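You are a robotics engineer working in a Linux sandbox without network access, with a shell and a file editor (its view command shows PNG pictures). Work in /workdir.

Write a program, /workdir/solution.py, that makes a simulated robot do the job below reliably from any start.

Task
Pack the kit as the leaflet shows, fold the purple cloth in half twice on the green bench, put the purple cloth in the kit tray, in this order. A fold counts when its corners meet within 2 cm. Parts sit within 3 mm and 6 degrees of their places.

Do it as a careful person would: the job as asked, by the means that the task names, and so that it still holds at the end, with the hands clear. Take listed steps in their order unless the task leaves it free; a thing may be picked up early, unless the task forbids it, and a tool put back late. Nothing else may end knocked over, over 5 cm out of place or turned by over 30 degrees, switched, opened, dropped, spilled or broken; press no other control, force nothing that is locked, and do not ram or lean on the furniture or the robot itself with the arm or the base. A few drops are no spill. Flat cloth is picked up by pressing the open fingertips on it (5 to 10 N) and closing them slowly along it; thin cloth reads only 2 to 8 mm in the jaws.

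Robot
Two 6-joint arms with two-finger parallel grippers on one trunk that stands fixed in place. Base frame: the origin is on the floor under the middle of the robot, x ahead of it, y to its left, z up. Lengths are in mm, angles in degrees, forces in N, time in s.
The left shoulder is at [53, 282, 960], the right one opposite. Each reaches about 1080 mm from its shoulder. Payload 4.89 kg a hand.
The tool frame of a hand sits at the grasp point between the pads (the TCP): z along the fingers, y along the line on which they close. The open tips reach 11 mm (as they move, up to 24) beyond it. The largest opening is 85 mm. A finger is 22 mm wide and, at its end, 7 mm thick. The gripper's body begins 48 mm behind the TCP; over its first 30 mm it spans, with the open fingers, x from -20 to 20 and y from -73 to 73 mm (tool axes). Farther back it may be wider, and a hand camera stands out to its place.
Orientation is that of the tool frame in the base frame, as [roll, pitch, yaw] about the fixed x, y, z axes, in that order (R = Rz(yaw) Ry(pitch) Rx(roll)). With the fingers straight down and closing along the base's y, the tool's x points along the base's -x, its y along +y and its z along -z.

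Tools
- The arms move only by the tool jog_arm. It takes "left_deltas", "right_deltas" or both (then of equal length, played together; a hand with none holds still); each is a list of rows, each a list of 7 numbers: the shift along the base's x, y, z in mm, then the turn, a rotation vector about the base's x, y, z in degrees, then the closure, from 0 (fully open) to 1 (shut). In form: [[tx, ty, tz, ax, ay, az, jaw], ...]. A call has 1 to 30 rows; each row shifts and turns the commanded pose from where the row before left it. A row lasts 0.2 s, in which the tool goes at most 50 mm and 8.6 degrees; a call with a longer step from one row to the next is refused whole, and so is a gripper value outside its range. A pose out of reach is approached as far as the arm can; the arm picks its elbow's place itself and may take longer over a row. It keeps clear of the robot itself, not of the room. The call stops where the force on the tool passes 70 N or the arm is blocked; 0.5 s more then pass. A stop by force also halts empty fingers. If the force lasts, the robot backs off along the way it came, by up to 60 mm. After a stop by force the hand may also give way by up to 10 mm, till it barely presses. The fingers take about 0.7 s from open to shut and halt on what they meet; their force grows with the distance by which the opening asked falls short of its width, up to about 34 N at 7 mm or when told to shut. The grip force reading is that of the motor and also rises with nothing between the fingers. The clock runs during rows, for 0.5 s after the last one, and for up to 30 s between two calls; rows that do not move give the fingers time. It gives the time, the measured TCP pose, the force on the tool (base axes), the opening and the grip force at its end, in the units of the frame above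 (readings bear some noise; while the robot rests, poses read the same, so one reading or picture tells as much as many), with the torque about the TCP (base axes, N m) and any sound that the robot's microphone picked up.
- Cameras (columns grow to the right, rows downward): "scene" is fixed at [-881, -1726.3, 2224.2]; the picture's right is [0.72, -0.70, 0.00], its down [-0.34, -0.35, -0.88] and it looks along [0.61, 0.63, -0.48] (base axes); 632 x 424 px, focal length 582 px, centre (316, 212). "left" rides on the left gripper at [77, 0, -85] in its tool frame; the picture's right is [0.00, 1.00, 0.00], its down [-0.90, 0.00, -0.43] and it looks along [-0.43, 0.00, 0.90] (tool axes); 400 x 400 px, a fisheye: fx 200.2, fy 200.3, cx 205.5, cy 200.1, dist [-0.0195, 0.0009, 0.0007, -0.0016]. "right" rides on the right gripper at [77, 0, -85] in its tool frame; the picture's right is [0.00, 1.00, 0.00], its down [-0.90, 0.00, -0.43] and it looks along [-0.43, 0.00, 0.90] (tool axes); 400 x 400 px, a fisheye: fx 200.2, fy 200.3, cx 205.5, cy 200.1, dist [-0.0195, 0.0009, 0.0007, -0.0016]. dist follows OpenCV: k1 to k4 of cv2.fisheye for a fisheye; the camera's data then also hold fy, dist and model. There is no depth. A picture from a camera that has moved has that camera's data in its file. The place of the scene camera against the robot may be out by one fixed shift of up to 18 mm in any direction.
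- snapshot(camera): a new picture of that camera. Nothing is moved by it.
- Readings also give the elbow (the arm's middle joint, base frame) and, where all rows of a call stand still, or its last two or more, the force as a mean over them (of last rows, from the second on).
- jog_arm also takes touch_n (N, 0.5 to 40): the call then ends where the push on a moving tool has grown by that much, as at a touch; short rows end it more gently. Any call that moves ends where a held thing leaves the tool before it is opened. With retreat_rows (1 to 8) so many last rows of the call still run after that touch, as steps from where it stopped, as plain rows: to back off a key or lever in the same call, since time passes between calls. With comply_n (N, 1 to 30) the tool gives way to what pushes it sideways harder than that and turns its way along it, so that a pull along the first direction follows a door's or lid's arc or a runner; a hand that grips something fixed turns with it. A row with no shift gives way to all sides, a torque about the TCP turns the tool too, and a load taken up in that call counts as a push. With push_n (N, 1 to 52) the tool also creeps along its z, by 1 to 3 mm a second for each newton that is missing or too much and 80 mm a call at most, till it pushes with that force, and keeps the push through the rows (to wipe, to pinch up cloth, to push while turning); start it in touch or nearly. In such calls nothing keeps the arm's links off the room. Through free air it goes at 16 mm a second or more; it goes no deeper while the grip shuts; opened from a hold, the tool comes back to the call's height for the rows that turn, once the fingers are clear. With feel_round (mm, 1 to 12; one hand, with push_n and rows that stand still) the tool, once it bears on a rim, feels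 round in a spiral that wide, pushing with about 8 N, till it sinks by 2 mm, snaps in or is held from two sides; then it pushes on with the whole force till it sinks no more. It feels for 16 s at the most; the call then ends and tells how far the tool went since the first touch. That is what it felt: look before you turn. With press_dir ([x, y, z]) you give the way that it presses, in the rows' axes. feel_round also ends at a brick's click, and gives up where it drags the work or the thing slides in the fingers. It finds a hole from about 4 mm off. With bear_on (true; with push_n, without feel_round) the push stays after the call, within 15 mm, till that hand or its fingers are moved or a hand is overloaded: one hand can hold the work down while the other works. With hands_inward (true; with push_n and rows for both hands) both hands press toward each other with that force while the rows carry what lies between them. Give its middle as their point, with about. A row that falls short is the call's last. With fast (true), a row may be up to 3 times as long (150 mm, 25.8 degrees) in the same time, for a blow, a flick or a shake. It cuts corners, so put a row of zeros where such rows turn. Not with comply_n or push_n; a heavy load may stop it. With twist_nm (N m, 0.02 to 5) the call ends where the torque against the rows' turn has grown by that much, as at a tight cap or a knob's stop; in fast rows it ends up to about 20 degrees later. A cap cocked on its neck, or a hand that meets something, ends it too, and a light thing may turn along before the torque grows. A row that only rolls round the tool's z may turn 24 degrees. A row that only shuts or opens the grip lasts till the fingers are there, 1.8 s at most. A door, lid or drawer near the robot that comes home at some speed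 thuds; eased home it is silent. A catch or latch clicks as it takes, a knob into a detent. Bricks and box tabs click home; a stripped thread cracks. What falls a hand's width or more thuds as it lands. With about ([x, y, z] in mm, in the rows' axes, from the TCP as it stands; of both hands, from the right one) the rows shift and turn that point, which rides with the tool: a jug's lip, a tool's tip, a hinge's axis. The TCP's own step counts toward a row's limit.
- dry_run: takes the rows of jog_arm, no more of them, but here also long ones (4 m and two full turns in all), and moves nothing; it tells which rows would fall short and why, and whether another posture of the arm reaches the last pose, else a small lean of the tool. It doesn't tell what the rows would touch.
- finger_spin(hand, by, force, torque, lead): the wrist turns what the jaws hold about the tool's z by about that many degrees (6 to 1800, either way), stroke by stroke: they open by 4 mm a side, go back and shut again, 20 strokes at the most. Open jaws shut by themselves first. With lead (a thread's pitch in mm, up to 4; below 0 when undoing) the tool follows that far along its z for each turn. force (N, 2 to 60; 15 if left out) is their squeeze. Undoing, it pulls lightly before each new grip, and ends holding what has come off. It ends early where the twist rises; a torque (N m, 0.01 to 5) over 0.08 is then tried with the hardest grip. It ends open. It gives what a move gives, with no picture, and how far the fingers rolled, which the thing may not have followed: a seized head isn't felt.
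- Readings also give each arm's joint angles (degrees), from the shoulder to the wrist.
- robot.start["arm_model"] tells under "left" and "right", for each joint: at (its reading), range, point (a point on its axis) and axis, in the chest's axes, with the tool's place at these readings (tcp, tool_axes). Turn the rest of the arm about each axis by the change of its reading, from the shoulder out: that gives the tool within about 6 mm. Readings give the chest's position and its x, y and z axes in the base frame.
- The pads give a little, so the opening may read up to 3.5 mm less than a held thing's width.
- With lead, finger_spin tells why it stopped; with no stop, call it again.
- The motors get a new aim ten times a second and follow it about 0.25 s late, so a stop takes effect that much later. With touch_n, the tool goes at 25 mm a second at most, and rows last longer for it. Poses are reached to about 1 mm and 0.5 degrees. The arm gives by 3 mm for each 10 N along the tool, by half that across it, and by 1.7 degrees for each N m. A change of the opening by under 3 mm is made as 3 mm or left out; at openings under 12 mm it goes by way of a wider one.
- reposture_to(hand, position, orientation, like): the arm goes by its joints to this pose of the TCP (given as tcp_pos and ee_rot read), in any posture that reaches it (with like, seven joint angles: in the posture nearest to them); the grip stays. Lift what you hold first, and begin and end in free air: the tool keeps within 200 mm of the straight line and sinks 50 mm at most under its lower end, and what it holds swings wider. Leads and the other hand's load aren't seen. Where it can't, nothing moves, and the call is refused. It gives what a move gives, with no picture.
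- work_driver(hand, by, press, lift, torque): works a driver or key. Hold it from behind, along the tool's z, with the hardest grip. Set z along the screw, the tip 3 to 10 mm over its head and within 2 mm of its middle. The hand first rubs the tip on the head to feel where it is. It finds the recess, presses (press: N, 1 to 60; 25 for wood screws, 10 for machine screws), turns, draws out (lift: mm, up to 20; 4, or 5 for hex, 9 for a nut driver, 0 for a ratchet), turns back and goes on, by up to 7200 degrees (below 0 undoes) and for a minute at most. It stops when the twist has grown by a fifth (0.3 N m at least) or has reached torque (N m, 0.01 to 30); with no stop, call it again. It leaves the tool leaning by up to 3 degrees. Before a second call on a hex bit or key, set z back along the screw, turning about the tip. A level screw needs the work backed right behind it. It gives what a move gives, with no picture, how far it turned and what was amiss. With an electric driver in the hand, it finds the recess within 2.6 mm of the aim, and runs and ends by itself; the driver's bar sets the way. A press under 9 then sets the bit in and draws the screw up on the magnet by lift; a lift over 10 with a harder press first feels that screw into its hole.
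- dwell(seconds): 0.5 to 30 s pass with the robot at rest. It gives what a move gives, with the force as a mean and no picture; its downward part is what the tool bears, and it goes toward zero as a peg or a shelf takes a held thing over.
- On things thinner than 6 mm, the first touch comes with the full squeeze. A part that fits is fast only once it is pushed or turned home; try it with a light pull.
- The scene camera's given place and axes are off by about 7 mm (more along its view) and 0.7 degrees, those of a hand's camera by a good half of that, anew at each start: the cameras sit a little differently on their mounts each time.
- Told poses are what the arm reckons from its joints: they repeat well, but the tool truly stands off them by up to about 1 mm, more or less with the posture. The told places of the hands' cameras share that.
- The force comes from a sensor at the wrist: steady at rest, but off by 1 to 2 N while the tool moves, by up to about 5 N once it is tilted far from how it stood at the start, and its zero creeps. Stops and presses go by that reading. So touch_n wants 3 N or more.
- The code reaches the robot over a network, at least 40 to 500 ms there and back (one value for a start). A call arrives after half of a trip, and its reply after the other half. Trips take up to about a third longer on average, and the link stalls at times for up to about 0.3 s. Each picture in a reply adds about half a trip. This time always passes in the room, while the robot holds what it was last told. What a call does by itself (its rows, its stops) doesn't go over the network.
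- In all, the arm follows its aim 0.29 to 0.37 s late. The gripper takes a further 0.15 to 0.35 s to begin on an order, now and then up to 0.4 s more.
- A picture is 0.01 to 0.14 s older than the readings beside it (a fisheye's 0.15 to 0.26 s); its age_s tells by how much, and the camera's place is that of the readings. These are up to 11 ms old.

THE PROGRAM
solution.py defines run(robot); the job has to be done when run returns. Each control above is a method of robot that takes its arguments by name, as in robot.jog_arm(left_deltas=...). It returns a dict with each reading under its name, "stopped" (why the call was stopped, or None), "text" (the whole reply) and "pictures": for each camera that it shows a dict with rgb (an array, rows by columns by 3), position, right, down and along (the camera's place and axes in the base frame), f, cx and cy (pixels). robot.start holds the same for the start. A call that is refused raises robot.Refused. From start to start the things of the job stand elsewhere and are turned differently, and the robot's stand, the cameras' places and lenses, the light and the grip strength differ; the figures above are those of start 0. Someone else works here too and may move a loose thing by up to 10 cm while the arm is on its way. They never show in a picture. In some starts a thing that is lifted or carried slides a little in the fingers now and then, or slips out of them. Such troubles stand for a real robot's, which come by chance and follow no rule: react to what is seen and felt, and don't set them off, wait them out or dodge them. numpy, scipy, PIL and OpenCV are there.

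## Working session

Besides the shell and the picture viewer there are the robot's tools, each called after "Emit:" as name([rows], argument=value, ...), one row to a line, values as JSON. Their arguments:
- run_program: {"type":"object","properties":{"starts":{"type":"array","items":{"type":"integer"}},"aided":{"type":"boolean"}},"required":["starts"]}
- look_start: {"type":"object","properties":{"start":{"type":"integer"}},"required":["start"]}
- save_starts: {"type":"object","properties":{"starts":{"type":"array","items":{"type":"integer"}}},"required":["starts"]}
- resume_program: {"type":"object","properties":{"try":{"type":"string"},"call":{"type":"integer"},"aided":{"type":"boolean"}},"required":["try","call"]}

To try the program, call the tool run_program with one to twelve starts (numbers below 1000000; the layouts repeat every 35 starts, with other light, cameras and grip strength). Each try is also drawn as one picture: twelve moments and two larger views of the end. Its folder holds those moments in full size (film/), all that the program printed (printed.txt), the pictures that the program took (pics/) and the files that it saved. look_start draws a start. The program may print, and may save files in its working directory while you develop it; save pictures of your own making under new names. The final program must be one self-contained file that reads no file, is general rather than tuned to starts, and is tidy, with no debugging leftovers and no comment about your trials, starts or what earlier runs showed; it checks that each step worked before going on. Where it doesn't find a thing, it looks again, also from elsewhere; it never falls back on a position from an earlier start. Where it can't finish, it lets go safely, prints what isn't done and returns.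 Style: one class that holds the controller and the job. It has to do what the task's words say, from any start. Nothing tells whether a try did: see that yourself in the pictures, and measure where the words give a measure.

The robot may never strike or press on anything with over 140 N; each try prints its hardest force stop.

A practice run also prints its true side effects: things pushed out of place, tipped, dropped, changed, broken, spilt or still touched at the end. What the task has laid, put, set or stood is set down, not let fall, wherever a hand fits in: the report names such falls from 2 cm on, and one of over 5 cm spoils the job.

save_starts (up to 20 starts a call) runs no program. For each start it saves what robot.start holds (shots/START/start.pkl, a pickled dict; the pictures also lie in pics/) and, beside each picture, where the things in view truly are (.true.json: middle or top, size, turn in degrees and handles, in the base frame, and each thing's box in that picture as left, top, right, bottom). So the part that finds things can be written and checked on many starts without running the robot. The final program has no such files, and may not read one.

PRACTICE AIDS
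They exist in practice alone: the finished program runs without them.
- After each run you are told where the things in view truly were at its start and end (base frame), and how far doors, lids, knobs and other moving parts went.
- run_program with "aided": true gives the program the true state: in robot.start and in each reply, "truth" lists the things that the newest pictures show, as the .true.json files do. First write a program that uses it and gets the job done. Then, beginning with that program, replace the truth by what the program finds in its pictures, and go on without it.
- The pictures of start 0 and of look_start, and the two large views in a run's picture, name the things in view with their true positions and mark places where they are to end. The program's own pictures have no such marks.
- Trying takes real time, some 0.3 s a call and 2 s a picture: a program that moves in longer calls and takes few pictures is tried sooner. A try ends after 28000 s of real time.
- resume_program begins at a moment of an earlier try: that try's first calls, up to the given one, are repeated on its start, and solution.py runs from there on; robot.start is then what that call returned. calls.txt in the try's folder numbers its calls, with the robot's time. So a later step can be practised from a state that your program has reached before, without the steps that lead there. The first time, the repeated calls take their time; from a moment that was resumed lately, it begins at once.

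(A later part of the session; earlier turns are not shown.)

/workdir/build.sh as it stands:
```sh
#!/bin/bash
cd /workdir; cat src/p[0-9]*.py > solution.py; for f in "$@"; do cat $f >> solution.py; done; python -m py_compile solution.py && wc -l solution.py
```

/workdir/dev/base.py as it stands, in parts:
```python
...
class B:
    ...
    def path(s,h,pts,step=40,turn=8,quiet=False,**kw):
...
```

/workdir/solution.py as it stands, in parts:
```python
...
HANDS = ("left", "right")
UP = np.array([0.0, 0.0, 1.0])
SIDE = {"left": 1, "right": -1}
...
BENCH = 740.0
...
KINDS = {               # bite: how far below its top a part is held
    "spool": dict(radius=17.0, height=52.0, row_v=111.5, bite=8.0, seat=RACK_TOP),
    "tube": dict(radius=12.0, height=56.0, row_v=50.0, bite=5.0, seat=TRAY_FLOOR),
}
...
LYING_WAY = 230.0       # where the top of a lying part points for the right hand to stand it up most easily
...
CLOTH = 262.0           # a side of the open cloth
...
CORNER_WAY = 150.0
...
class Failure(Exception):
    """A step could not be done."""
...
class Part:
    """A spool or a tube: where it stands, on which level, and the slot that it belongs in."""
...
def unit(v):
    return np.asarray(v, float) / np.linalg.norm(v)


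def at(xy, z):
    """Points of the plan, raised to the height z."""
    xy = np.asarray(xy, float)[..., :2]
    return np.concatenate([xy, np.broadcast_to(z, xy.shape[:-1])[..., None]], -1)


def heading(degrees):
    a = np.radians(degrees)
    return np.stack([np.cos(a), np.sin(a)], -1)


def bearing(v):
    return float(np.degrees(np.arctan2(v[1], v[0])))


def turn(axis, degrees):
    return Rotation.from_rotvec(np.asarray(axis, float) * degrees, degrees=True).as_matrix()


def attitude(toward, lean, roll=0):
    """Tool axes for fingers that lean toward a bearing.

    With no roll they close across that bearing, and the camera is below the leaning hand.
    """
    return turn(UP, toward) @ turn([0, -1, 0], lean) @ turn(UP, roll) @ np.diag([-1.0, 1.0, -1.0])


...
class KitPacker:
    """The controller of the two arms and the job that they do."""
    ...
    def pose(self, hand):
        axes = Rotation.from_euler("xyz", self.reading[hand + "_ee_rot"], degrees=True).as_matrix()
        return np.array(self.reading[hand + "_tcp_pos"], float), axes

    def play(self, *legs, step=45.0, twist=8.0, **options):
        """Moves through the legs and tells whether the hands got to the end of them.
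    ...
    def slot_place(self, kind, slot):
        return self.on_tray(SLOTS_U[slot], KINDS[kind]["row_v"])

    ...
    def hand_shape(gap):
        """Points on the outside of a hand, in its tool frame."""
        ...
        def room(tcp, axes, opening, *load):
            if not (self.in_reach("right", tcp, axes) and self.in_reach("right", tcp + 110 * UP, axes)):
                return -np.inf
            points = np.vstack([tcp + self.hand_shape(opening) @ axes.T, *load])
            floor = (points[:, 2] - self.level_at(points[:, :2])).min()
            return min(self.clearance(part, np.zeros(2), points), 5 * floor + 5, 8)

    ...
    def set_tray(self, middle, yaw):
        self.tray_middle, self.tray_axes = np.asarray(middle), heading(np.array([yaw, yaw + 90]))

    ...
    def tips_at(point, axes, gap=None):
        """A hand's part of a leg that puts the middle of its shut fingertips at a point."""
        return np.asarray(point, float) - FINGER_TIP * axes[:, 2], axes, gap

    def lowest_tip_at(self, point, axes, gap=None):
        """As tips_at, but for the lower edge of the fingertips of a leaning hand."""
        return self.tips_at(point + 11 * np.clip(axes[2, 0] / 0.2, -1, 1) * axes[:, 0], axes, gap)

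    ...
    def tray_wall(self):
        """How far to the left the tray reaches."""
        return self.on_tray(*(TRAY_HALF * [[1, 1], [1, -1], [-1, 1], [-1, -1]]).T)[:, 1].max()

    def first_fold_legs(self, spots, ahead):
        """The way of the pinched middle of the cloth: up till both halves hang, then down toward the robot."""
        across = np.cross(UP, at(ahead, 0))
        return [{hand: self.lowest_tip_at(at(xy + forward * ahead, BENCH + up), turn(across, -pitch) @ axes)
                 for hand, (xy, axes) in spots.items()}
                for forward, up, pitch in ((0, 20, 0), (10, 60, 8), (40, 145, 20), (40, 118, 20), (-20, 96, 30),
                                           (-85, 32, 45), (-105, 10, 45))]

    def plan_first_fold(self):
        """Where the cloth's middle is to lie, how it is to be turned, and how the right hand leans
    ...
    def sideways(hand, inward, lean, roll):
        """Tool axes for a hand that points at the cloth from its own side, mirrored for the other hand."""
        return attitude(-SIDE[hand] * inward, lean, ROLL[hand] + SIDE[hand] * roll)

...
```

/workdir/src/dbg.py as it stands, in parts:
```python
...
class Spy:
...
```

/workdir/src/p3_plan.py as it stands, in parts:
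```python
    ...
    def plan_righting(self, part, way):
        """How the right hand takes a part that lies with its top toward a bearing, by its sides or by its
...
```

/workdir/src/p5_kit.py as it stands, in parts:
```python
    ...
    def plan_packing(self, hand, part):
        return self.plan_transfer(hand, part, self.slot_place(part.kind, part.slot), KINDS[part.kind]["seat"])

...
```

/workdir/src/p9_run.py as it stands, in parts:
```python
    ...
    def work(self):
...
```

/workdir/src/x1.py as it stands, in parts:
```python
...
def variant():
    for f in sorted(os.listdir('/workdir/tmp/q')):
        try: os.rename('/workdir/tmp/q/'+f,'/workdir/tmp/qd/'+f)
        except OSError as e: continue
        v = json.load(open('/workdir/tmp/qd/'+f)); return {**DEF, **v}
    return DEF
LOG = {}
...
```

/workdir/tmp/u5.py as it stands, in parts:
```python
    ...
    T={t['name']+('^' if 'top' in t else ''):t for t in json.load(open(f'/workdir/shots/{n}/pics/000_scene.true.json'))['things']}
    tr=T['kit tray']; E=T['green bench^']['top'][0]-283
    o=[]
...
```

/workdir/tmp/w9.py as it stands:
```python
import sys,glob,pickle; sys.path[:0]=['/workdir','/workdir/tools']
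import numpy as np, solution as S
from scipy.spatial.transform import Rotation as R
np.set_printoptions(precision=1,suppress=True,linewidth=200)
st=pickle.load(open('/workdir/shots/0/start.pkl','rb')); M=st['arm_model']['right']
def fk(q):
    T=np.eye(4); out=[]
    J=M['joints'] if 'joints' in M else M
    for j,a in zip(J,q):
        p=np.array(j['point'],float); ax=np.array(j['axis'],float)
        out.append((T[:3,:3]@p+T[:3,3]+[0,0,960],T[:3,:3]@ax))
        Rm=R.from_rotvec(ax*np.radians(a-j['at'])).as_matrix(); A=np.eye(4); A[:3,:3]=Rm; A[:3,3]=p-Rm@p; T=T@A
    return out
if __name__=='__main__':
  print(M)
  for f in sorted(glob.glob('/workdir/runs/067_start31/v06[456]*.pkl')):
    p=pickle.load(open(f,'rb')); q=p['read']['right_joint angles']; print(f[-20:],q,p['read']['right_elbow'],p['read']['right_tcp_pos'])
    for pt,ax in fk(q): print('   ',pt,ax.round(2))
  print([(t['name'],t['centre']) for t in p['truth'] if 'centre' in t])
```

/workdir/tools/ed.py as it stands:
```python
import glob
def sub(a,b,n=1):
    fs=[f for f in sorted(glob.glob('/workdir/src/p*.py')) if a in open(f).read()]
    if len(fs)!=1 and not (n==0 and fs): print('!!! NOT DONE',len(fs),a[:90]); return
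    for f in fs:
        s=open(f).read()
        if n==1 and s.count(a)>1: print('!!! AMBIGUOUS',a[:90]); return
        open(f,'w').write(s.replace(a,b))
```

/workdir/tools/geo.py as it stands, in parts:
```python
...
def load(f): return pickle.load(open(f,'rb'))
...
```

```bash
cd /workdir; sed -i "s/J=M\['joints'\] if 'joints' in M else M/J=[dict(point=p,axis=a,at=t) for p,a,t in zip(M['point'],M['axis'],M['at'])]/; s/^  print(M)$//" tmp/w9.py; python tmp/w9.py
```

```text
/v064_left_probe.pkl [38.6, 88.3, 0.0, 61.4, 229.5, 76.7, -168.6] [387.9, -150.0, 973.1] [623.6, 272.1, 691.5]
    [  60. -420.  960.] [0. 0. 1.]
    [ -26.1 -312.2  960. ] [-0.6  0.8  0. ]
    [ -26.1 -312.2  960. ] [0. 0. 0.]
    [ 387.6 -149.5  972.6] [-0.6  0.8 -0. ]
    [542.2 -26.2 634.1] [ 0.6 -0.8  0. ]
    [463.   73.1 634.1] [-0.1 -0.1 -1. ]
    [537.3 161.8 715.2] [ 0.6  0.8 -0.2]
_left_fold_twice.pkl [35.2, 64.5, 0.0, 66.1, 188.4, 72.8, -5.6] [369.0, -193.1, 1143.0] [701.2, 284.7, 849.8]
    [  60. -420.  960.] [0. 0. 1.]
    [ -19.5 -307.3  960. ] [-0.6  0.8  0. ]
    [ -19.5 -307.3  960. ] [0. 0. 0.]
    [ 369.4 -193.2 1142.9] [-0.6  0.8 -0. ]
    [612.7 -21.7 887.8] [ 0.6 -0.8 -0. ]
    [539.5  82.1 887.8] [-0.4 -0.3 -0.8]
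    [632.  183.5 921.5] [ 0.5  0.7 -0.5]
/v066_left_probe.pkl [30.9, 78.1, 0.0, 37.5, 160.6, 70.1, 60.8] [412.9, -200.1, 1047.0] [806.7, 279.7, 788.1]
    [  60. -420.  960.] [0. 0. 1.]
    [ -10.8 -301.6  960. ] [-0.5  0.9  0. ]
    [ -10.8 -301.6  960. ] [0. 0. 0.]
    [ 413.2 -200.4 1047.6] [-0.5  0.9 -0. ]
    [716.6 -19.  878.1] [ 0.5 -0.9 -0. ]
    [651.4  90.1 878.2] [-0.6 -0.4 -0.7]
    [751.6 189.6 882.4] [ 0.4  0.6 -0.7]
[('kit tray', [823.0, 67.0, 769.0]), ('short black spool', [702.0, -3.0, 790.0]), ('short red spool', [707.0, 40.0, 790.0]), ('short teal spool', [712.0, 81.0, 790.0]), ('short purple spool', [717.0, 123.0, 790.0]), ('short white spool', [723.0, 165.0, 790.0]), ('yellow bead tube', [763.0, -9.0, 773.0]), ('pink bead tube', [768.0, 32.0, 773.0]), ('blue bead tube', [773.0, 74.0, 773.0]), ('orange bead tube', [778.0, 116.0, 773.0]), ('green bead tube', [783.0, 157.0, 773.0]), ('purple cloth', [773.0, 341.0, 749.0])]
```

```bash
cd /workdir; cp -r src keep/src_072b; cat > tmp/e3.py <<'E'
from ed import sub
sub('''    @staticmethod
    def in_reach(hand, position, axes):
        """Whether the arm gets to the pose without being stretched out or wound up at the wrist."""
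        side = SIDE[hand]
        wrist = position - 241.8 * axes[:, 2] - [60, 420 * side, 960]
        across = np.hypot(*wrist[:2])
        if across < 250:
            return False
        forward = at(heading(bearing(wrist) + side * np.degrees(np.arcsin(133.7 / across))), 0)
        link = unit(np.cross(axes[:, 2], np.cross(UP, forward)))
        forearm = wrist - 100 * link
        roll = np.degrees(np.arctan2(axes[:, 1] @ link, -axes[:, 0] @ link))
        return bool(np.hypot(forearm @ forward, forearm[2]) < 803 and -120 < roll < 170)
''','''    @staticmethod
    def wrist_at(hand, position, axes):
        """The forearm's end and the wrist's next joint, both from the shoulder, and the wrist's roll at a pose."""
        wrist = position - 241.8 * axes[:, 2] - SHOULDER[hand]
        aside = np.degrees(np.arcsin(min(133.7 / np.hypot(*wrist[:2]), 1)))
        forward = at(heading(bearing(wrist) + SIDE[hand] * aside), 0)
        link = unit(np.cross(axes[:, 2], np.cross(UP, forward)))
        joint = wrist - 100 * link
        roll = np.degrees(np.arctan2(axes[:, 1] @ link, -axes[:, 0] @ link))
        return at((joint @ forward) * forward, joint[2]), joint, roll

    def in_reach(self, hand, position, axes):
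        """Whether the arm gets to the pose without being folded up, stretched out or wound up at the wrist."""
        forearm, _, roll = self.wrist_at(hand, position, axes)
        return bool(120 < np.linalg.norm(forearm) < 803 and -120 < roll < 170)
''')
sub('''ROLL = {"left": 0''','''SHOULDER = {hand: np.array([60.0, 420.0 * SIDE[hand], 960.0]) for hand in HANDS}
ROLL = {"left": 0''')
sub('''    def clearance(self, part, xy, points):''','''    def wrist_shape(self, hand, position, axes):
        """Points on the underside of an arm's wrist, in the room, when its hand is at a pose."""
        forearm, joint, _ = self.wrist_at(hand, position, axes)
        around = 62 * np.array([turn(unit(joint - forearm), angle) @ -UP for angle in (-50, -25, 0, 25, 50)])
        return SHOULDER[hand] + (np.linspace(1.3 * forearm - 0.3 * joint, joint, 7)[:, None] + around).reshape(-1, 3)

    def clearance(self, part, xy, points):''')
sub('''        """The room between points of a hand and everything''','''        """The room between points of a hand or an arm and everything''')
E
PYTHONPATH=tools python tmp/e3.py; ./build.sh; cat > tmp/w10.py <<'E'
import sys,glob,json; sys.path[:0]=['/workdir','/workdir/tools']
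import numpy as np, solution as S
from solution import *
def kit(n,dx=0,dy=0):
    f=[f for m in (n,n+35) for f in glob.glob(f'/workdir/shots/{m}/**/*scene*.true.json',recursive=True)][0]
    T=json.load(open(f))['things']; t=[t for t in T if t['name']=='kit tray' and 'centre' in t][0]; b=[t for t in T if t['name']=='green bench'][0]
    k=KitPacker.__new__(KitPacker); k.set_tray(np.array(t['centre'][:2])+[dx,dy],t['yaw']); k.edge=b['top'][0]-283; k.leaflet_foot=k.edge+385
    k.parts=[Part(kind,None,k.slot_place(kind,s),KINDS[kind]['seat'],s,True) for kind in KINDS for s in range(5)]
    return k
def rooms(k):
    mid,yaw,lean=k.plan_first_fold(); ahead,left=heading(yaw),heading(yaw+90); xy=mid-(CLOTH/2-14)*left; axes=attitude(yaw+90,lean,180)
    poses=[k.lowest_tip_at(at(xy,BENCH),axes)]+[l['right'] for l in k.first_fold_legs({'right':(xy,axes)},ahead)]
    r1=[int(k.clearance(None,xy,k.wrist_shape('right',*p[:2]))) for p in poses]
    wall=k.tray_wall(); y=min(wall+150,np.sqrt(1040**2-(k.edge+120)**2)-372); yr=y-42
    r2=[]
    for lean in (48,44,40):
        p=k.tips_at([k.edge+176,yr,BENCH+(46 if yr-wall<90 else 21)],k.sideways('right',58,lean,260))
        r2.append((int(k.clearance(None,xy,k.wrist_shape('right',*p[:2]))),int(np.linalg.norm(k.wrist_at('right',*p[:2])[0]))))
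    return f'E{k.edge:.0f} wall {wall:.0f} plan {yaw} {np.degrees(np.arccos(-axes[2,2])):.0f} f1 {min(r1)} f2 {r2}'
if __name__=='__main__':
  for n in range(35):
    try: print(n,rooms(kit(n)))
    except Exception as e: print(n,repr(e))
  for n,dx,dy in ((31,10,47),(31,-40,0),(31,0,-60),(16,-46,8),(1,-100,0),(1,0,70),(19,0,40),(19,-70,30),(2,-70,40)):
    try: print(n,dx,dy,rooms(kit(n,dx,dy)))
    except Exception as e: print(n,dx,dy,repr(e))
E
python tmp/w10.py
```

```text
1507 solution.py
0 E592 wall 238 plan 0 24 f1 66 f2 [(27, 773), (45, 779), (99, 787)]
1 E642 wall 217 plan -10 34 f1 77 f2 [(53, 772), (99, 779), (99, 787)]
2 E592 wall 223 plan 0 22 f1 59 f2 [(27, 764), (45, 770), (99, 777)]
3 E592 wall 224 plan 0 22 f1 57 f2 [(27, 764), (45, 770), (99, 778)]
4 E592 wall 240 plan 0 28 f1 54 f2 [(27, 773), (45, 779), (99, 787)]
5 E592 wall 237 plan 0 22 f1 57 f2 [(27, 773), (45, 779), (99, 787)]
6 E642 wall 174 plan 0 24 f1 74 f2 [(28, 767), (47, 773), (99, 780)]
7 E642 wall 170 plan 0 22 f1 74 f2 [(28, 764), (47, 770), (99, 778)]
8 E592 wall 176 plan 0 22 f1 66 f2 [(28, 730), (46, 736), (99, 744)]
9 E592 wall 216 plan 0 22 f1 56 f2 [(27, 758), (45, 764), (99, 772)]
10 E592 wall 157 plan 0 22 f1 76 f2 [(28, 718), (46, 724), (99, 731)]
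11 E642 wall 180 plan 0 24 f1 85 f2 [(28, 771), (46, 777), (99, 785)]
12 E642 wall 229 plan -10 40 f1 56 f2 [(53, 772), (99, 779), (99, 787)]
13 E592 wall 229 plan 0 22 f1 66 f2 [(27, 768), (45, 774), (99, 782)]
14 E592 wall 179 plan 0 22 f1 56 f2 [(28, 733), (46, 739), (99, 747)]
15 E592 wall 220 plan 0 22 f1 59 f2 [(27, 761), (45, 767), (99, 775)]
16 E592 wall 176 plan 0 22 f1 56 f2 [(28, 731), (46, 737), (99, 744)]
17 E592 wall 235 plan 0 24 f1 63 f2 [(27, 772), (45, 778), (99, 786)]
18 E642 wall 189 plan 0 30 f1 60 f2 [(28, 775), (46, 781), (99, 788)]
19 E592 wall 268 plan 0 38 f1 48 f2 [(52, 771), (99, 777), (99, 785)]
20 E642 wall 185 plan 0 30 f1 56 f2 [(28, 774), (46, 780), (99, 787)]
21 E592 wall 178 plan 0 22 f1 56 f2 [(28, 732), (46, 738), (99, 745)]
22 E592 wall 159 plan 0 22 f1 76 f2 [(28, 719), (46, 725), (99, 732)]
23 E642 wall 165 plan 0 22 f1 59 f2 [(28, 761), (47, 767), (99, 774)]
24 E592 wall 228 plan 0 22 f1 60 f2 [(27, 767), (45, 773), (99, 781)]
25 E642 wall 156 plan 0 22 f1 65 f2 [(29, 755), (47, 761), (99, 769)]
26 E592 wall 187 plan 0 22 f1 76 f2 [(27, 738), (46, 744), (99, 751)]
27 E592 wall 253 plan 0 34 f1 45 f2 [(27, 773), (45, 779), (99, 787)]
28 E642 wall 161 plan 0 22 f1 69 f2 [(29, 759), (47, 765), (99, 772)]
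29 E592 wall 228 plan 0 22 f1 56 f2 [(27, 767), (45, 773), (99, 781)]
30 E592 wall 183 plan 0 22 f1 69 f2 [(28, 735), (46, 741), (99, 749)]
31 E642 wall 188 plan -10 30 f1 51 f2 [(-1, 775), (8, 781), (99, 788)]
32 E592 wall 203 plan 0 22 f1 63 f2 [(27, 750), (46, 755), (99, 763)]
33 E642 wall 188 plan 0 30 f1 54 f2 [(28, 775), (46, 781), (99, 788)]
34 E592 wall 234 plan 0 24 f1 57 f2 [(27, 772), (45, 778), (99, 785)]
31 10 47 E642 wall 235 plan -20 42 f1 8 f2 [(15, 772), (99, 779), (99, 787)]
31 -40 0 E642 wall 188 plan 0 30 f1 19 f2 [(-7, 775), (8, 781), (99, 788)]
31 0 -60 E642 wall 128 plan 0 22 f1 57 f2 [(-8, 738), (10, 743), (99, 751)]
16 -46 8 E592 wall 184 plan 0 22 f1 34 f2 [(27, 737), (37, 742), (99, 750)]
1 -100 0 E642 wall 217 plan -10 42 f1 -2 f2 [(53, 772), (99, 779), (99, 787)]
1 0 70 E642 wall 287 plan -20 48 f1 18 f2 [(53, 772), (99, 779), (99, 787)]
19 0 40 E592 wall 308 plan -20 44 f1 35 f2 [(52, 771), (99, 777), (99, 785)]
19 -70 30 E592 wall 298 plan -10 42 f1 -1 f2 [(52, 771), (99, 777), (99, 785)]
2 -70 40 E592 wall 263 plan -10 32 f1 13 f2 [(52, 771), (99, 777), (99, 785)]
```

```bash
cd /workdir; cat > tmp/e4.py <<'E'
from ed import sub
sub('''without being folded up, stretched out or''','''without being stretched out or''')
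sub('''120 < np.linalg.norm(forearm) < 803''','''np.linalg.norm(forearm) < 803''')
sub('''    def best_approach(''','''    def arm_room(self, position, axes):
        """The room between the right hand with its wrist at a pose and the packed tray or the leaflet."""
        points = np.vstack([position + self.hand_shape(32) @ axes.T, self.wrist_shape("right", position, axes)])
        return self.clearance(None, np.zeros(2), points)

    def best_approach(''')
sub('''        best, shape = (-np.inf, None), self.hand_shape(32)
''','''        best = (-np.inf, None)
''')
sub('''worth = min(10, *(self.clearance(None, xy, pose[0] + shape @ pose[1].T) for pose in poses)) - cost''',
    '''worth = min(10, *(self.arm_room(*pose[:2]) for pose in poses)) - cost''')
sub('''        lowest = {"left": 0, "right": BENCH + (46 if ys["right"] - self.tray_wall() < 90 else 21)}

        def leg(x, level, roll, share, slack):
            return {hand: self.tips_at(
                [x, ys[hand] - SIDE[hand] * slack, max(level, lowest[hand] * (share > 0.5))],
                self.sideways(hand, 52 + share * {"left": 23, "right": 6}[hand], 80 - 32 * min(1, 1.3 * share),
                              min(roll, {"left": 255, "right": 260}[hand]))) for hand in HANDS}

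''','''        lowest = {"left": 0, "right": BENCH + (46 if ys["right"] - self.tray_wall() < 90 else 21)}
        ends = {"left": (75, 48, 255), "right": (58, 48, 260)}      # each hand's bearing, lean and roll at the end
        last = self.tips_at([far[0] - 18, ys["right"], lowest["right"]], self.sideways("right", *ends["right"]))
        if self.clearance(None, np.zeros(2), self.wrist_shape("right", *last[:2])) < 20:
            ends["right"] = (58, 40, 260)       # a steeper hand lifts its wrist over the packed parts

        def leg(x, level, roll, share, slack):
            poses = {}
            for hand, (inward, lean, most_roll) in ends.items():
                axes = self.sideways(hand, np.interp(share, [0, 1], [52, inward]),
                                     np.interp(share, [0, 0.77], [80, lean]), min(roll, most_roll))
                point = [x, ys[hand] - SIDE[hand] * slack, max(level, lowest[hand] * (share > 0.5))]
                poses[hand] = self.tips_at(point, axes)
            return poses

''')
sub('''        self.play(*({"right": ([560, -50, 950], attitude(60, 20, roll), None)} for roll in (-60, 60)),
                  {"left": ([self.edge - 40, ys["left"] + 120, 850], self.sideways("left", 52, 35, 0), gaps["left"]),
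                   "right": ([self.edge - 60, ys["right"] - 160, 860], self.sideways("right", 52, 40, 45), gaps["right"])},
                  leg(70, 14), step=30)''','''        beside = {
            "left": ([self.edge - 40, ys["left"] + 120, 850], self.sideways("left", 52, 35, 0), gaps["left"]),
            "right": ([self.edge - 60, ys["right"] - 160, 860], self.sideways("right", 52, 40, 45), gaps["right"])}
        self.play(*({"right": ([560, -50, 950], attitude(60, 20, roll), None)} for roll in (-60, 60)),
                  beside, leg(70, 14), step=30)''')
sub('''CORNER_WAY = 150.0
''','''CORNER_WAY = 150.0
CORNER_GRASP = -50.0    # the bearing of the left hand's fingers as they take those corners
''')
sub('attitude(-50, 78, 90), heading(-50)','attitude(CORNER_GRASP, 78, 90), heading(CORNER_GRASP)')
sub('''        self.play({"left": (at(tip - 90 * ahead, 860), attitude(-50, 30, 45), 44)}, leg(70, 40), leg(55, -6), step=30)''',
'''        self.play({"left": (at(tip - 90 * ahead, 860), attitude(CORNER_GRASP, 30, 45), 44)},
                  leg(70, 40), leg(55, -6), step=30)''')
sub('attitude(-50, lean, 90))}','attitude(CORNER_GRASP, lean, 90))}')
sub('yaw - 45 - 50 - (CORNER_WAY - 180)','yaw - 45 + CORNER_GRASP - (CORNER_WAY - 180)')
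sub('''            raise Failure("the cloth does not lie in the compartment")
''','''            raise Failure("the cloth does not lie in the compartment")

''')
E
PYTHONPATH=tools python tmp/e4.py; ./build.sh; time python tmp/w10.py | cut -c1-40 | pr -3 -t -w 130; grep -n "COMPARTMENT_HALF" solution.py; awk 'length>120{print FILENAME": "FNR": "length}' src/p*.py
```

```text
1523 solution.py
0 E592 wall 238 plan 0 24 f1 66 f2 [(27,   15 E592 wall 220 plan 0 22 f1 59 f2 [(27   30 E592 wall 183 plan 0 22 f1 69 f2 [(28
1 E642 wall 217 plan -10 34 f1 77 f2 [(5   16 E592 wall 176 plan 0 22 f1 56 f2 [(28   31 E642 wall 188 plan -10 30 f1 51 f2 [(
2 E592 wall 223 plan 0 22 f1 59 f2 [(27,   17 E592 wall 235 plan 0 24 f1 63 f2 [(27   32 E592 wall 203 plan 0 22 f1 63 f2 [(27
3 E592 wall 224 plan 0 22 f1 57 f2 [(27,   18 E642 wall 189 plan 0 30 f1 60 f2 [(28   33 E642 wall 188 plan 0 30 f1 54 f2 [(28
4 E592 wall 240 plan 0 28 f1 54 f2 [(27,   19 E592 wall 268 plan 0 38 f1 48 f2 [(52   34 E592 wall 234 plan 0 24 f1 57 f2 [(27
5 E592 wall 237 plan 0 22 f1 57 f2 [(27,   20 E642 wall 185 plan 0 30 f1 56 f2 [(28   31 10 47 E642 wall 235 plan -20 42 f1 8
6 E642 wall 174 plan 0 24 f1 74 f2 [(28,   21 E592 wall 178 plan 0 22 f1 56 f2 [(28   31 -40 0 E642 wall 188 plan 0 30 f1 19 f
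7 E642 wall 170 plan 0 22 f1 74 f2 [(28,   22 E592 wall 159 plan 0 22 f1 76 f2 [(28   31 0 -60 E642 wall 128 plan 0 22 f1 57 f
8 E592 wall 176 plan 0 22 f1 66 f2 [(28,   23 E642 wall 165 plan 0 22 f1 59 f2 [(28   16 -46 8 E592 wall 184 plan 0 22 f1 34 f
9 E592 wall 216 plan 0 22 f1 56 f2 [(27,   24 E592 wall 228 plan 0 22 f1 60 f2 [(27   1 -100 0 E642 wall 217 plan -10 26 f1 29
10 E592 wall 157 plan 0 22 f1 76 f2 [(28   25 E642 wall 156 plan 0 22 f1 65 f2 [(29   1 0 70 E642 wall 287 plan -20 48 f1 18 f
11 E642 wall 180 plan 0 24 f1 85 f2 [(28   26 E592 wall 187 plan 0 22 f1 76 f2 [(27   19 0 40 E592 wall 308 plan -20 44 f1 35
12 E642 wall 229 plan -10 40 f1 56 f2 [(   27 E592 wall 253 plan 0 34 f1 45 f2 [(27   19 -70 30 E592 wall 298 plan -10 44 f1 8
13 E592 wall 229 plan 0 22 f1 66 f2 [(27   28 E642 wall 161 plan 0 22 f1 69 f2 [(29   2 -70 40 E592 wall 263 plan -10 32 f1 13
14 E592 wall 179 plan 0 22 f1 56 f2 [(28   29 E592 wall 228 plan 0 22 f1 56 f2 [(27
28:COMPARTMENT_V, COMPARTMENT_HALF, DIVIDER_V = -59.0, np.array([106.0, 80.0]), 24.0
1493:        if lying is None or (np.abs((lying - middle) @ self.tray_axes.T) > COMPARTMENT_HALF + 10).any():
real	0m25.661s
user	0m25.738s
sys	0m0.110s
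```

```bash
cd /workdir; cat > tmp/e5.py <<'E'
from ed import sub
sub('''        around = 62 * np.array([turn(unit(joint - forearm), angle) @ -UP for angle in (-50, -25, 0, 25, 50)])
''','''        around = 62 * heading(np.arange(-50, 51, 25)) @ [-UP, unit(at(forearm, 0))]
''')
sub('''    def clearance(self, part, xy, points):
        """The room between points of a hand or an arm and everything but the part, which is to stand at xy."""''',
'''    def arm_shape(self, hand, position, axes, gap):
        """Points on the outside of a hand and its wrist, in the room."""
        return np.vstack([position + self.hand_shape(gap) @ axes.T, self.wrist_shape(hand, position, axes)])

    def clearance(self, points, part=None, xy=None):
        """The room between points of an arm and everything but the part, which is to stand at xy."""''')
sub('''                  if np.linalg.norm(peg - xy) > 10]''','''                  if xy is None or np.linalg.norm(peg - xy) > 10]''')
sub('''    def arm_room(self, position, axes):
        """The room between the right hand with its wrist at a pose and the packed tray or the leaflet."""
        points = np.vstack([position + self.hand_shape(32) @ axes.T, self.wrist_shape("right", position, axes)])
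        return self.clearance(None, np.zeros(2), points)

''','')
sub('''        shape = self.hand_shape(part.opening)
''','')
sub('''self.clearance(part, xy, tcp + shape @ axes.T)''','''self.clearance(self.arm_shape(hand, tcp, axes, part.opening), part, xy)''')
sub('''np.vstack([tcp + self.hand_shape(opening) @ axes.T, *load])''','''np.vstack([self.arm_shape("right", tcp, axes, opening), *load])''')
sub('''self.clearance(part, np.zeros(2), points)''','''self.clearance(points, part)''')
sub('''            part, spot, at([spot, spot + 60 * heading(LYING_WAY)], BENCH)))''','''            at([spot, spot + 60 * heading(LYING_WAY)], BENCH), part))''')
sub('''worth = min(10, *(self.arm_room(*pose[:2]) for pose in poses)) - cost''','''worth = min(10, *(self.clearance(self.arm_shape("right", *pose[:2], 32)) for pose in poses)) - cost''')
sub('''self.clearance(None, np.zeros(2), self.wrist_shape("right", *last[:2]))''','''self.clearance(self.wrist_shape("right", *last[:2]))''')
sub('''    @staticmethod
    def hand_shape(gap):''','''    @staticmethod
    @cache
    def hand_shape(gap):''')
sub('''from itertools''','''from functools import cache
from itertools''')
E
PYTHONPATH=tools python tmp/e5.py; ./build.sh; sed -i "s/k.clearance(None,xy,/k.clearance(/g" tmp/w10.py; time python tmp/w10.py | cut -c1-40 | pr -3 -t -w 130 | tail -4; grep -n "clearance(" solution.py; awk 'length>120{print FILENAME": "FNR": "length}' src/p*.py; grep -l "plan_righting\|plan_packing" tmp/*.py tools/*.py
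```

```text
1523 solution.py
11 E642 wall 180 plan 0 24 f1 85 f2 [(28   26 E592 wall 187 plan 0 22 f1 76 f2 [(27   19 0 40 E592 wall 308 plan -20 44 f1 35
12 E642 wall 229 plan -10 40 f1 56 f2 [(   27 E592 wall 253 plan 0 34 f1 45 f2 [(27   19 -70 30 E592 wall 298 plan -10 44 f1 8
13 E592 wall 229 plan 0 22 f1 66 f2 [(27   28 E642 wall 161 plan 0 22 f1 69 f2 [(29   2 -70 40 E592 wall 263 plan -10 32 f1 13
14 E592 wall 179 plan 0 22 f1 56 f2 [(28   29 E592 wall 228 plan 0 22 f1 56 f2 [(27
442:    def clearance(self, points, part=None, xy=None):
467:                room = self.clearance(self.arm_shape(hand, tcp, axes, part.opening), part, xy)
506:            return min(self.clearance(points, part), 5 * floor + 5, 8)
516:        spots = sorted(self.bench_spots + [self.on_tray(0, COMPARTMENT_V)], key=lambda spot: -self.clearance(
1193:                worth = min(10, *(self.clearance(self.arm_shape("right", *pose[:2], 32)) for pose in poses)) - cost
1362:        if self.clearance(self.wrist_shape("right", *last[:2])) < 20:
tmp/t15.py
real	0m11.391s
user	0m11.475s
sys	0m0.085s
```

```bash
cd /workdir; cat keep/src_072b/p[0-9]*.py > tmp/oldsol.py; cat > tmp/w11.py <<'E'
import sys,glob,json; sys.path[:0]=['/workdir','/workdir/tools','/workdir/tmp']
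import numpy as np, solution as N, oldsol as O
from multiprocessing import Pool
order={'spool':['black','red','teal','purple','white'],'tube':['yellow','pink','blue','orange','green']}
def kit(S,n):
    f=[f for m in (n,n+35) for f in glob.glob(f'/workdir/shots/{m}/**/*scene*.true.json',recursive=True)][0]
    T=json.load(open(f))['things']; t=[t for t in T if t['name']=='kit tray' and 'centre' in t][0]; b=[t for t in T if t['name']=='green bench'][0]
    k=S.KitPacker.__new__(S.KitPacker); k.set_tray(np.array(t['centre'][:2]),t['yaw']); k.edge=b['top'][0]-283
    k.leaflet_foot=[t for t in T if 'leaflet' in t['name']][0]['centre'][0]-70
    k.parts=[S.Part(kind,None,np.array(t['centre'][:2]),740.,order[kind].index([w for w in t['name'].split() if w in order[kind]][0])) for kind in S.KINDS for t in T if kind in t['name']]
    k.bench_spots=[p.xy for p in k.parts]
    return k
def one(n):
    res=[]
    for S in (O,N):
        k=kit(S,n); r=[]; rr=[]; rng=np.random.default_rng(n)
        for kind in S.KINDS:
            for p in sorted((p for p in k.parts if p.kind==kind),key=lambda p:-k.slot_place(kind,p.slot)[1]):
                pl=k.plan_packing('right',p); r.append(None if pl is None else np.r_[pl[0].ravel(),pl[1].ravel(),pl[2]])
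                way=rng.uniform(0,360)
                if p.slot==n%5: q=k.plan_righting(p,way); rr.append('-' if q is None else 'U' if q[4] else 'l')
                p.xy,p.foot,p.seated=k.slot_place(kind,p.slot),S.KINDS[kind]['seat'],True
        res.append((r,rr))
    return n,sum(a is None for a in res[0][0]),sum(a is None for a in res[1][0]),sum(a is not None and b is not None and not np.allclose(a,b) for a,b in zip(res[0][0],res[1][0])),''.join(res[0][1]),''.join(res[1][1])
print(*Pool(2).map(one,range(35)))
E
time python tmp/w11.py
```

```text
multiprocessing.pool.RemoteTraceback: 
"""
Traceback (most recent call last):
  File "/workdir/tmp/w11.py", line 16, in one
    k=kit(S,n); r=[]; rr=[]; rng=np.random.default_rng(n)
  File "/workdir/tmp/w11.py", line 9, in kit
    k.leaflet_foot=[t for t in T if 'leaflet' in t['name']][0]['centre'][0]-70
                   ~~~~~~~~~~~~~~~~~~~~~~~~~~~~~~~~~~~~~~~~^^^
IndexError: list index out of range
"""

The above exception was the direct cause of the following exception:

Traceback (most recent call last):
  File "/workdir/tmp/w11.py", line 25, in <module>
    print(*Pool(2).map(one,range(35)))
           ~~~~~~~~~~~^^^^^^^^^^^^^^^
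IndexError: list index out of range

real	0m22.285s
user	0m22.380s
sys	0m0.100s
```

```bash
cd /workdir; sed -i "s/k.leaflet_foot=\[t for t in T if 'leaflet' in t\['name'\]\]\[0\]\['centre'\]\[0\]-70/k.leaflet_foot=([t['centre'][0]-70 for t in T if 'leaflet' in t['name']]+[k.edge+385])[0]/" tmp/w11.py; time python tmp/w11.py
```

```text
(0, 0, 0, 0, 'UU', 'UU') (1, 1, 1, 0, 'UU', 'UU') (2, 0, 0, 0, 'Ul', 'Ul') (3, 0, 0, 0, 'lU', 'lU') (4, 0, 0, 0, 'UU', 'UU') (5, 0, 0, 0, 'UU', 'UU') (6, 0, 0, 0, 'UU', 'UU') (7, 0, 0, 0, 'UU', 'UU') (8, 0, 0, 0, 'UU', 'UU') (9, 0, 0, 0, 'UU', 'UU') (10, 0, 0, 0, 'lU', 'lU') (11, 0, 0, 0, 'Ul', 'Ul') (12, 1, 1, 0, 'UU', 'UU') (13, 0, 0, 0, 'UU', 'UU') (14, 0, 0, 0, 'UU', 'UU') (15, 0, 0, 0, 'll', 'll') (16, 0, 0, 0, 'UU', 'UU') (17, 0, 0, 0, 'Ul', 'Ul') (18, 0, 0, 0, 'UU', 'UU') (19, 0, 0, 0, 'Ul', 'Ul') (20, 0, 0, 0, 'Ul', 'Ul') (21, 0, 0, 0, 'Ul', 'Ul') (22, 0, 0, 0, 'll', 'll') (23, 0, 0, 0, 'lU', 'lU') (24, 0, 0, 0, 'UU', 'UU') (25, 0, 0, 0, 'll', 'll') (26, 0, 0, 0, 'lU', 'lU') (27, 0, 0, 0, 'UU', 'UU') (28, 0, 0, 0, 'lU', 'lU') (29, 0, 0, 0, 'Ul', 'Ul') (30, 0, 0, 0, 'Ul', 'Ul') (31, 0, 0, 0, 'll', 'll') (32, 0, 0, 0, 'lU', 'lU') (33, 0, 0, 0, 'UU', 'UU') (34, 0, 0, 0, 'UU', 'UU')
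real	3m15.680s
user	5m51.326s
sys	0m0.137s
```

```bash
cd /workdir; sed -i 's/full=0/full=1/' src/x1.py; ls tmp/q | wc -l; cat > src/x4.py <<'E'
class H(X):
    def use(s, hand):
        if hand != s.busy: print('use', hand, end=' ')
        super().use(hand)
    def hand_over(s, part):
        print('HO', end=' '); return super().hand_over(part)
def run(robot):
    d = H(Spy(robot)); d.v = variant()
    try: LOG['v'] = d.v; d.work()
    except Exception: print(traceback.format_exc()[-400:])
E
./build.sh src/dbg.py src/x1.py src/x4.py
```

```text
0
1683 solution.py
```

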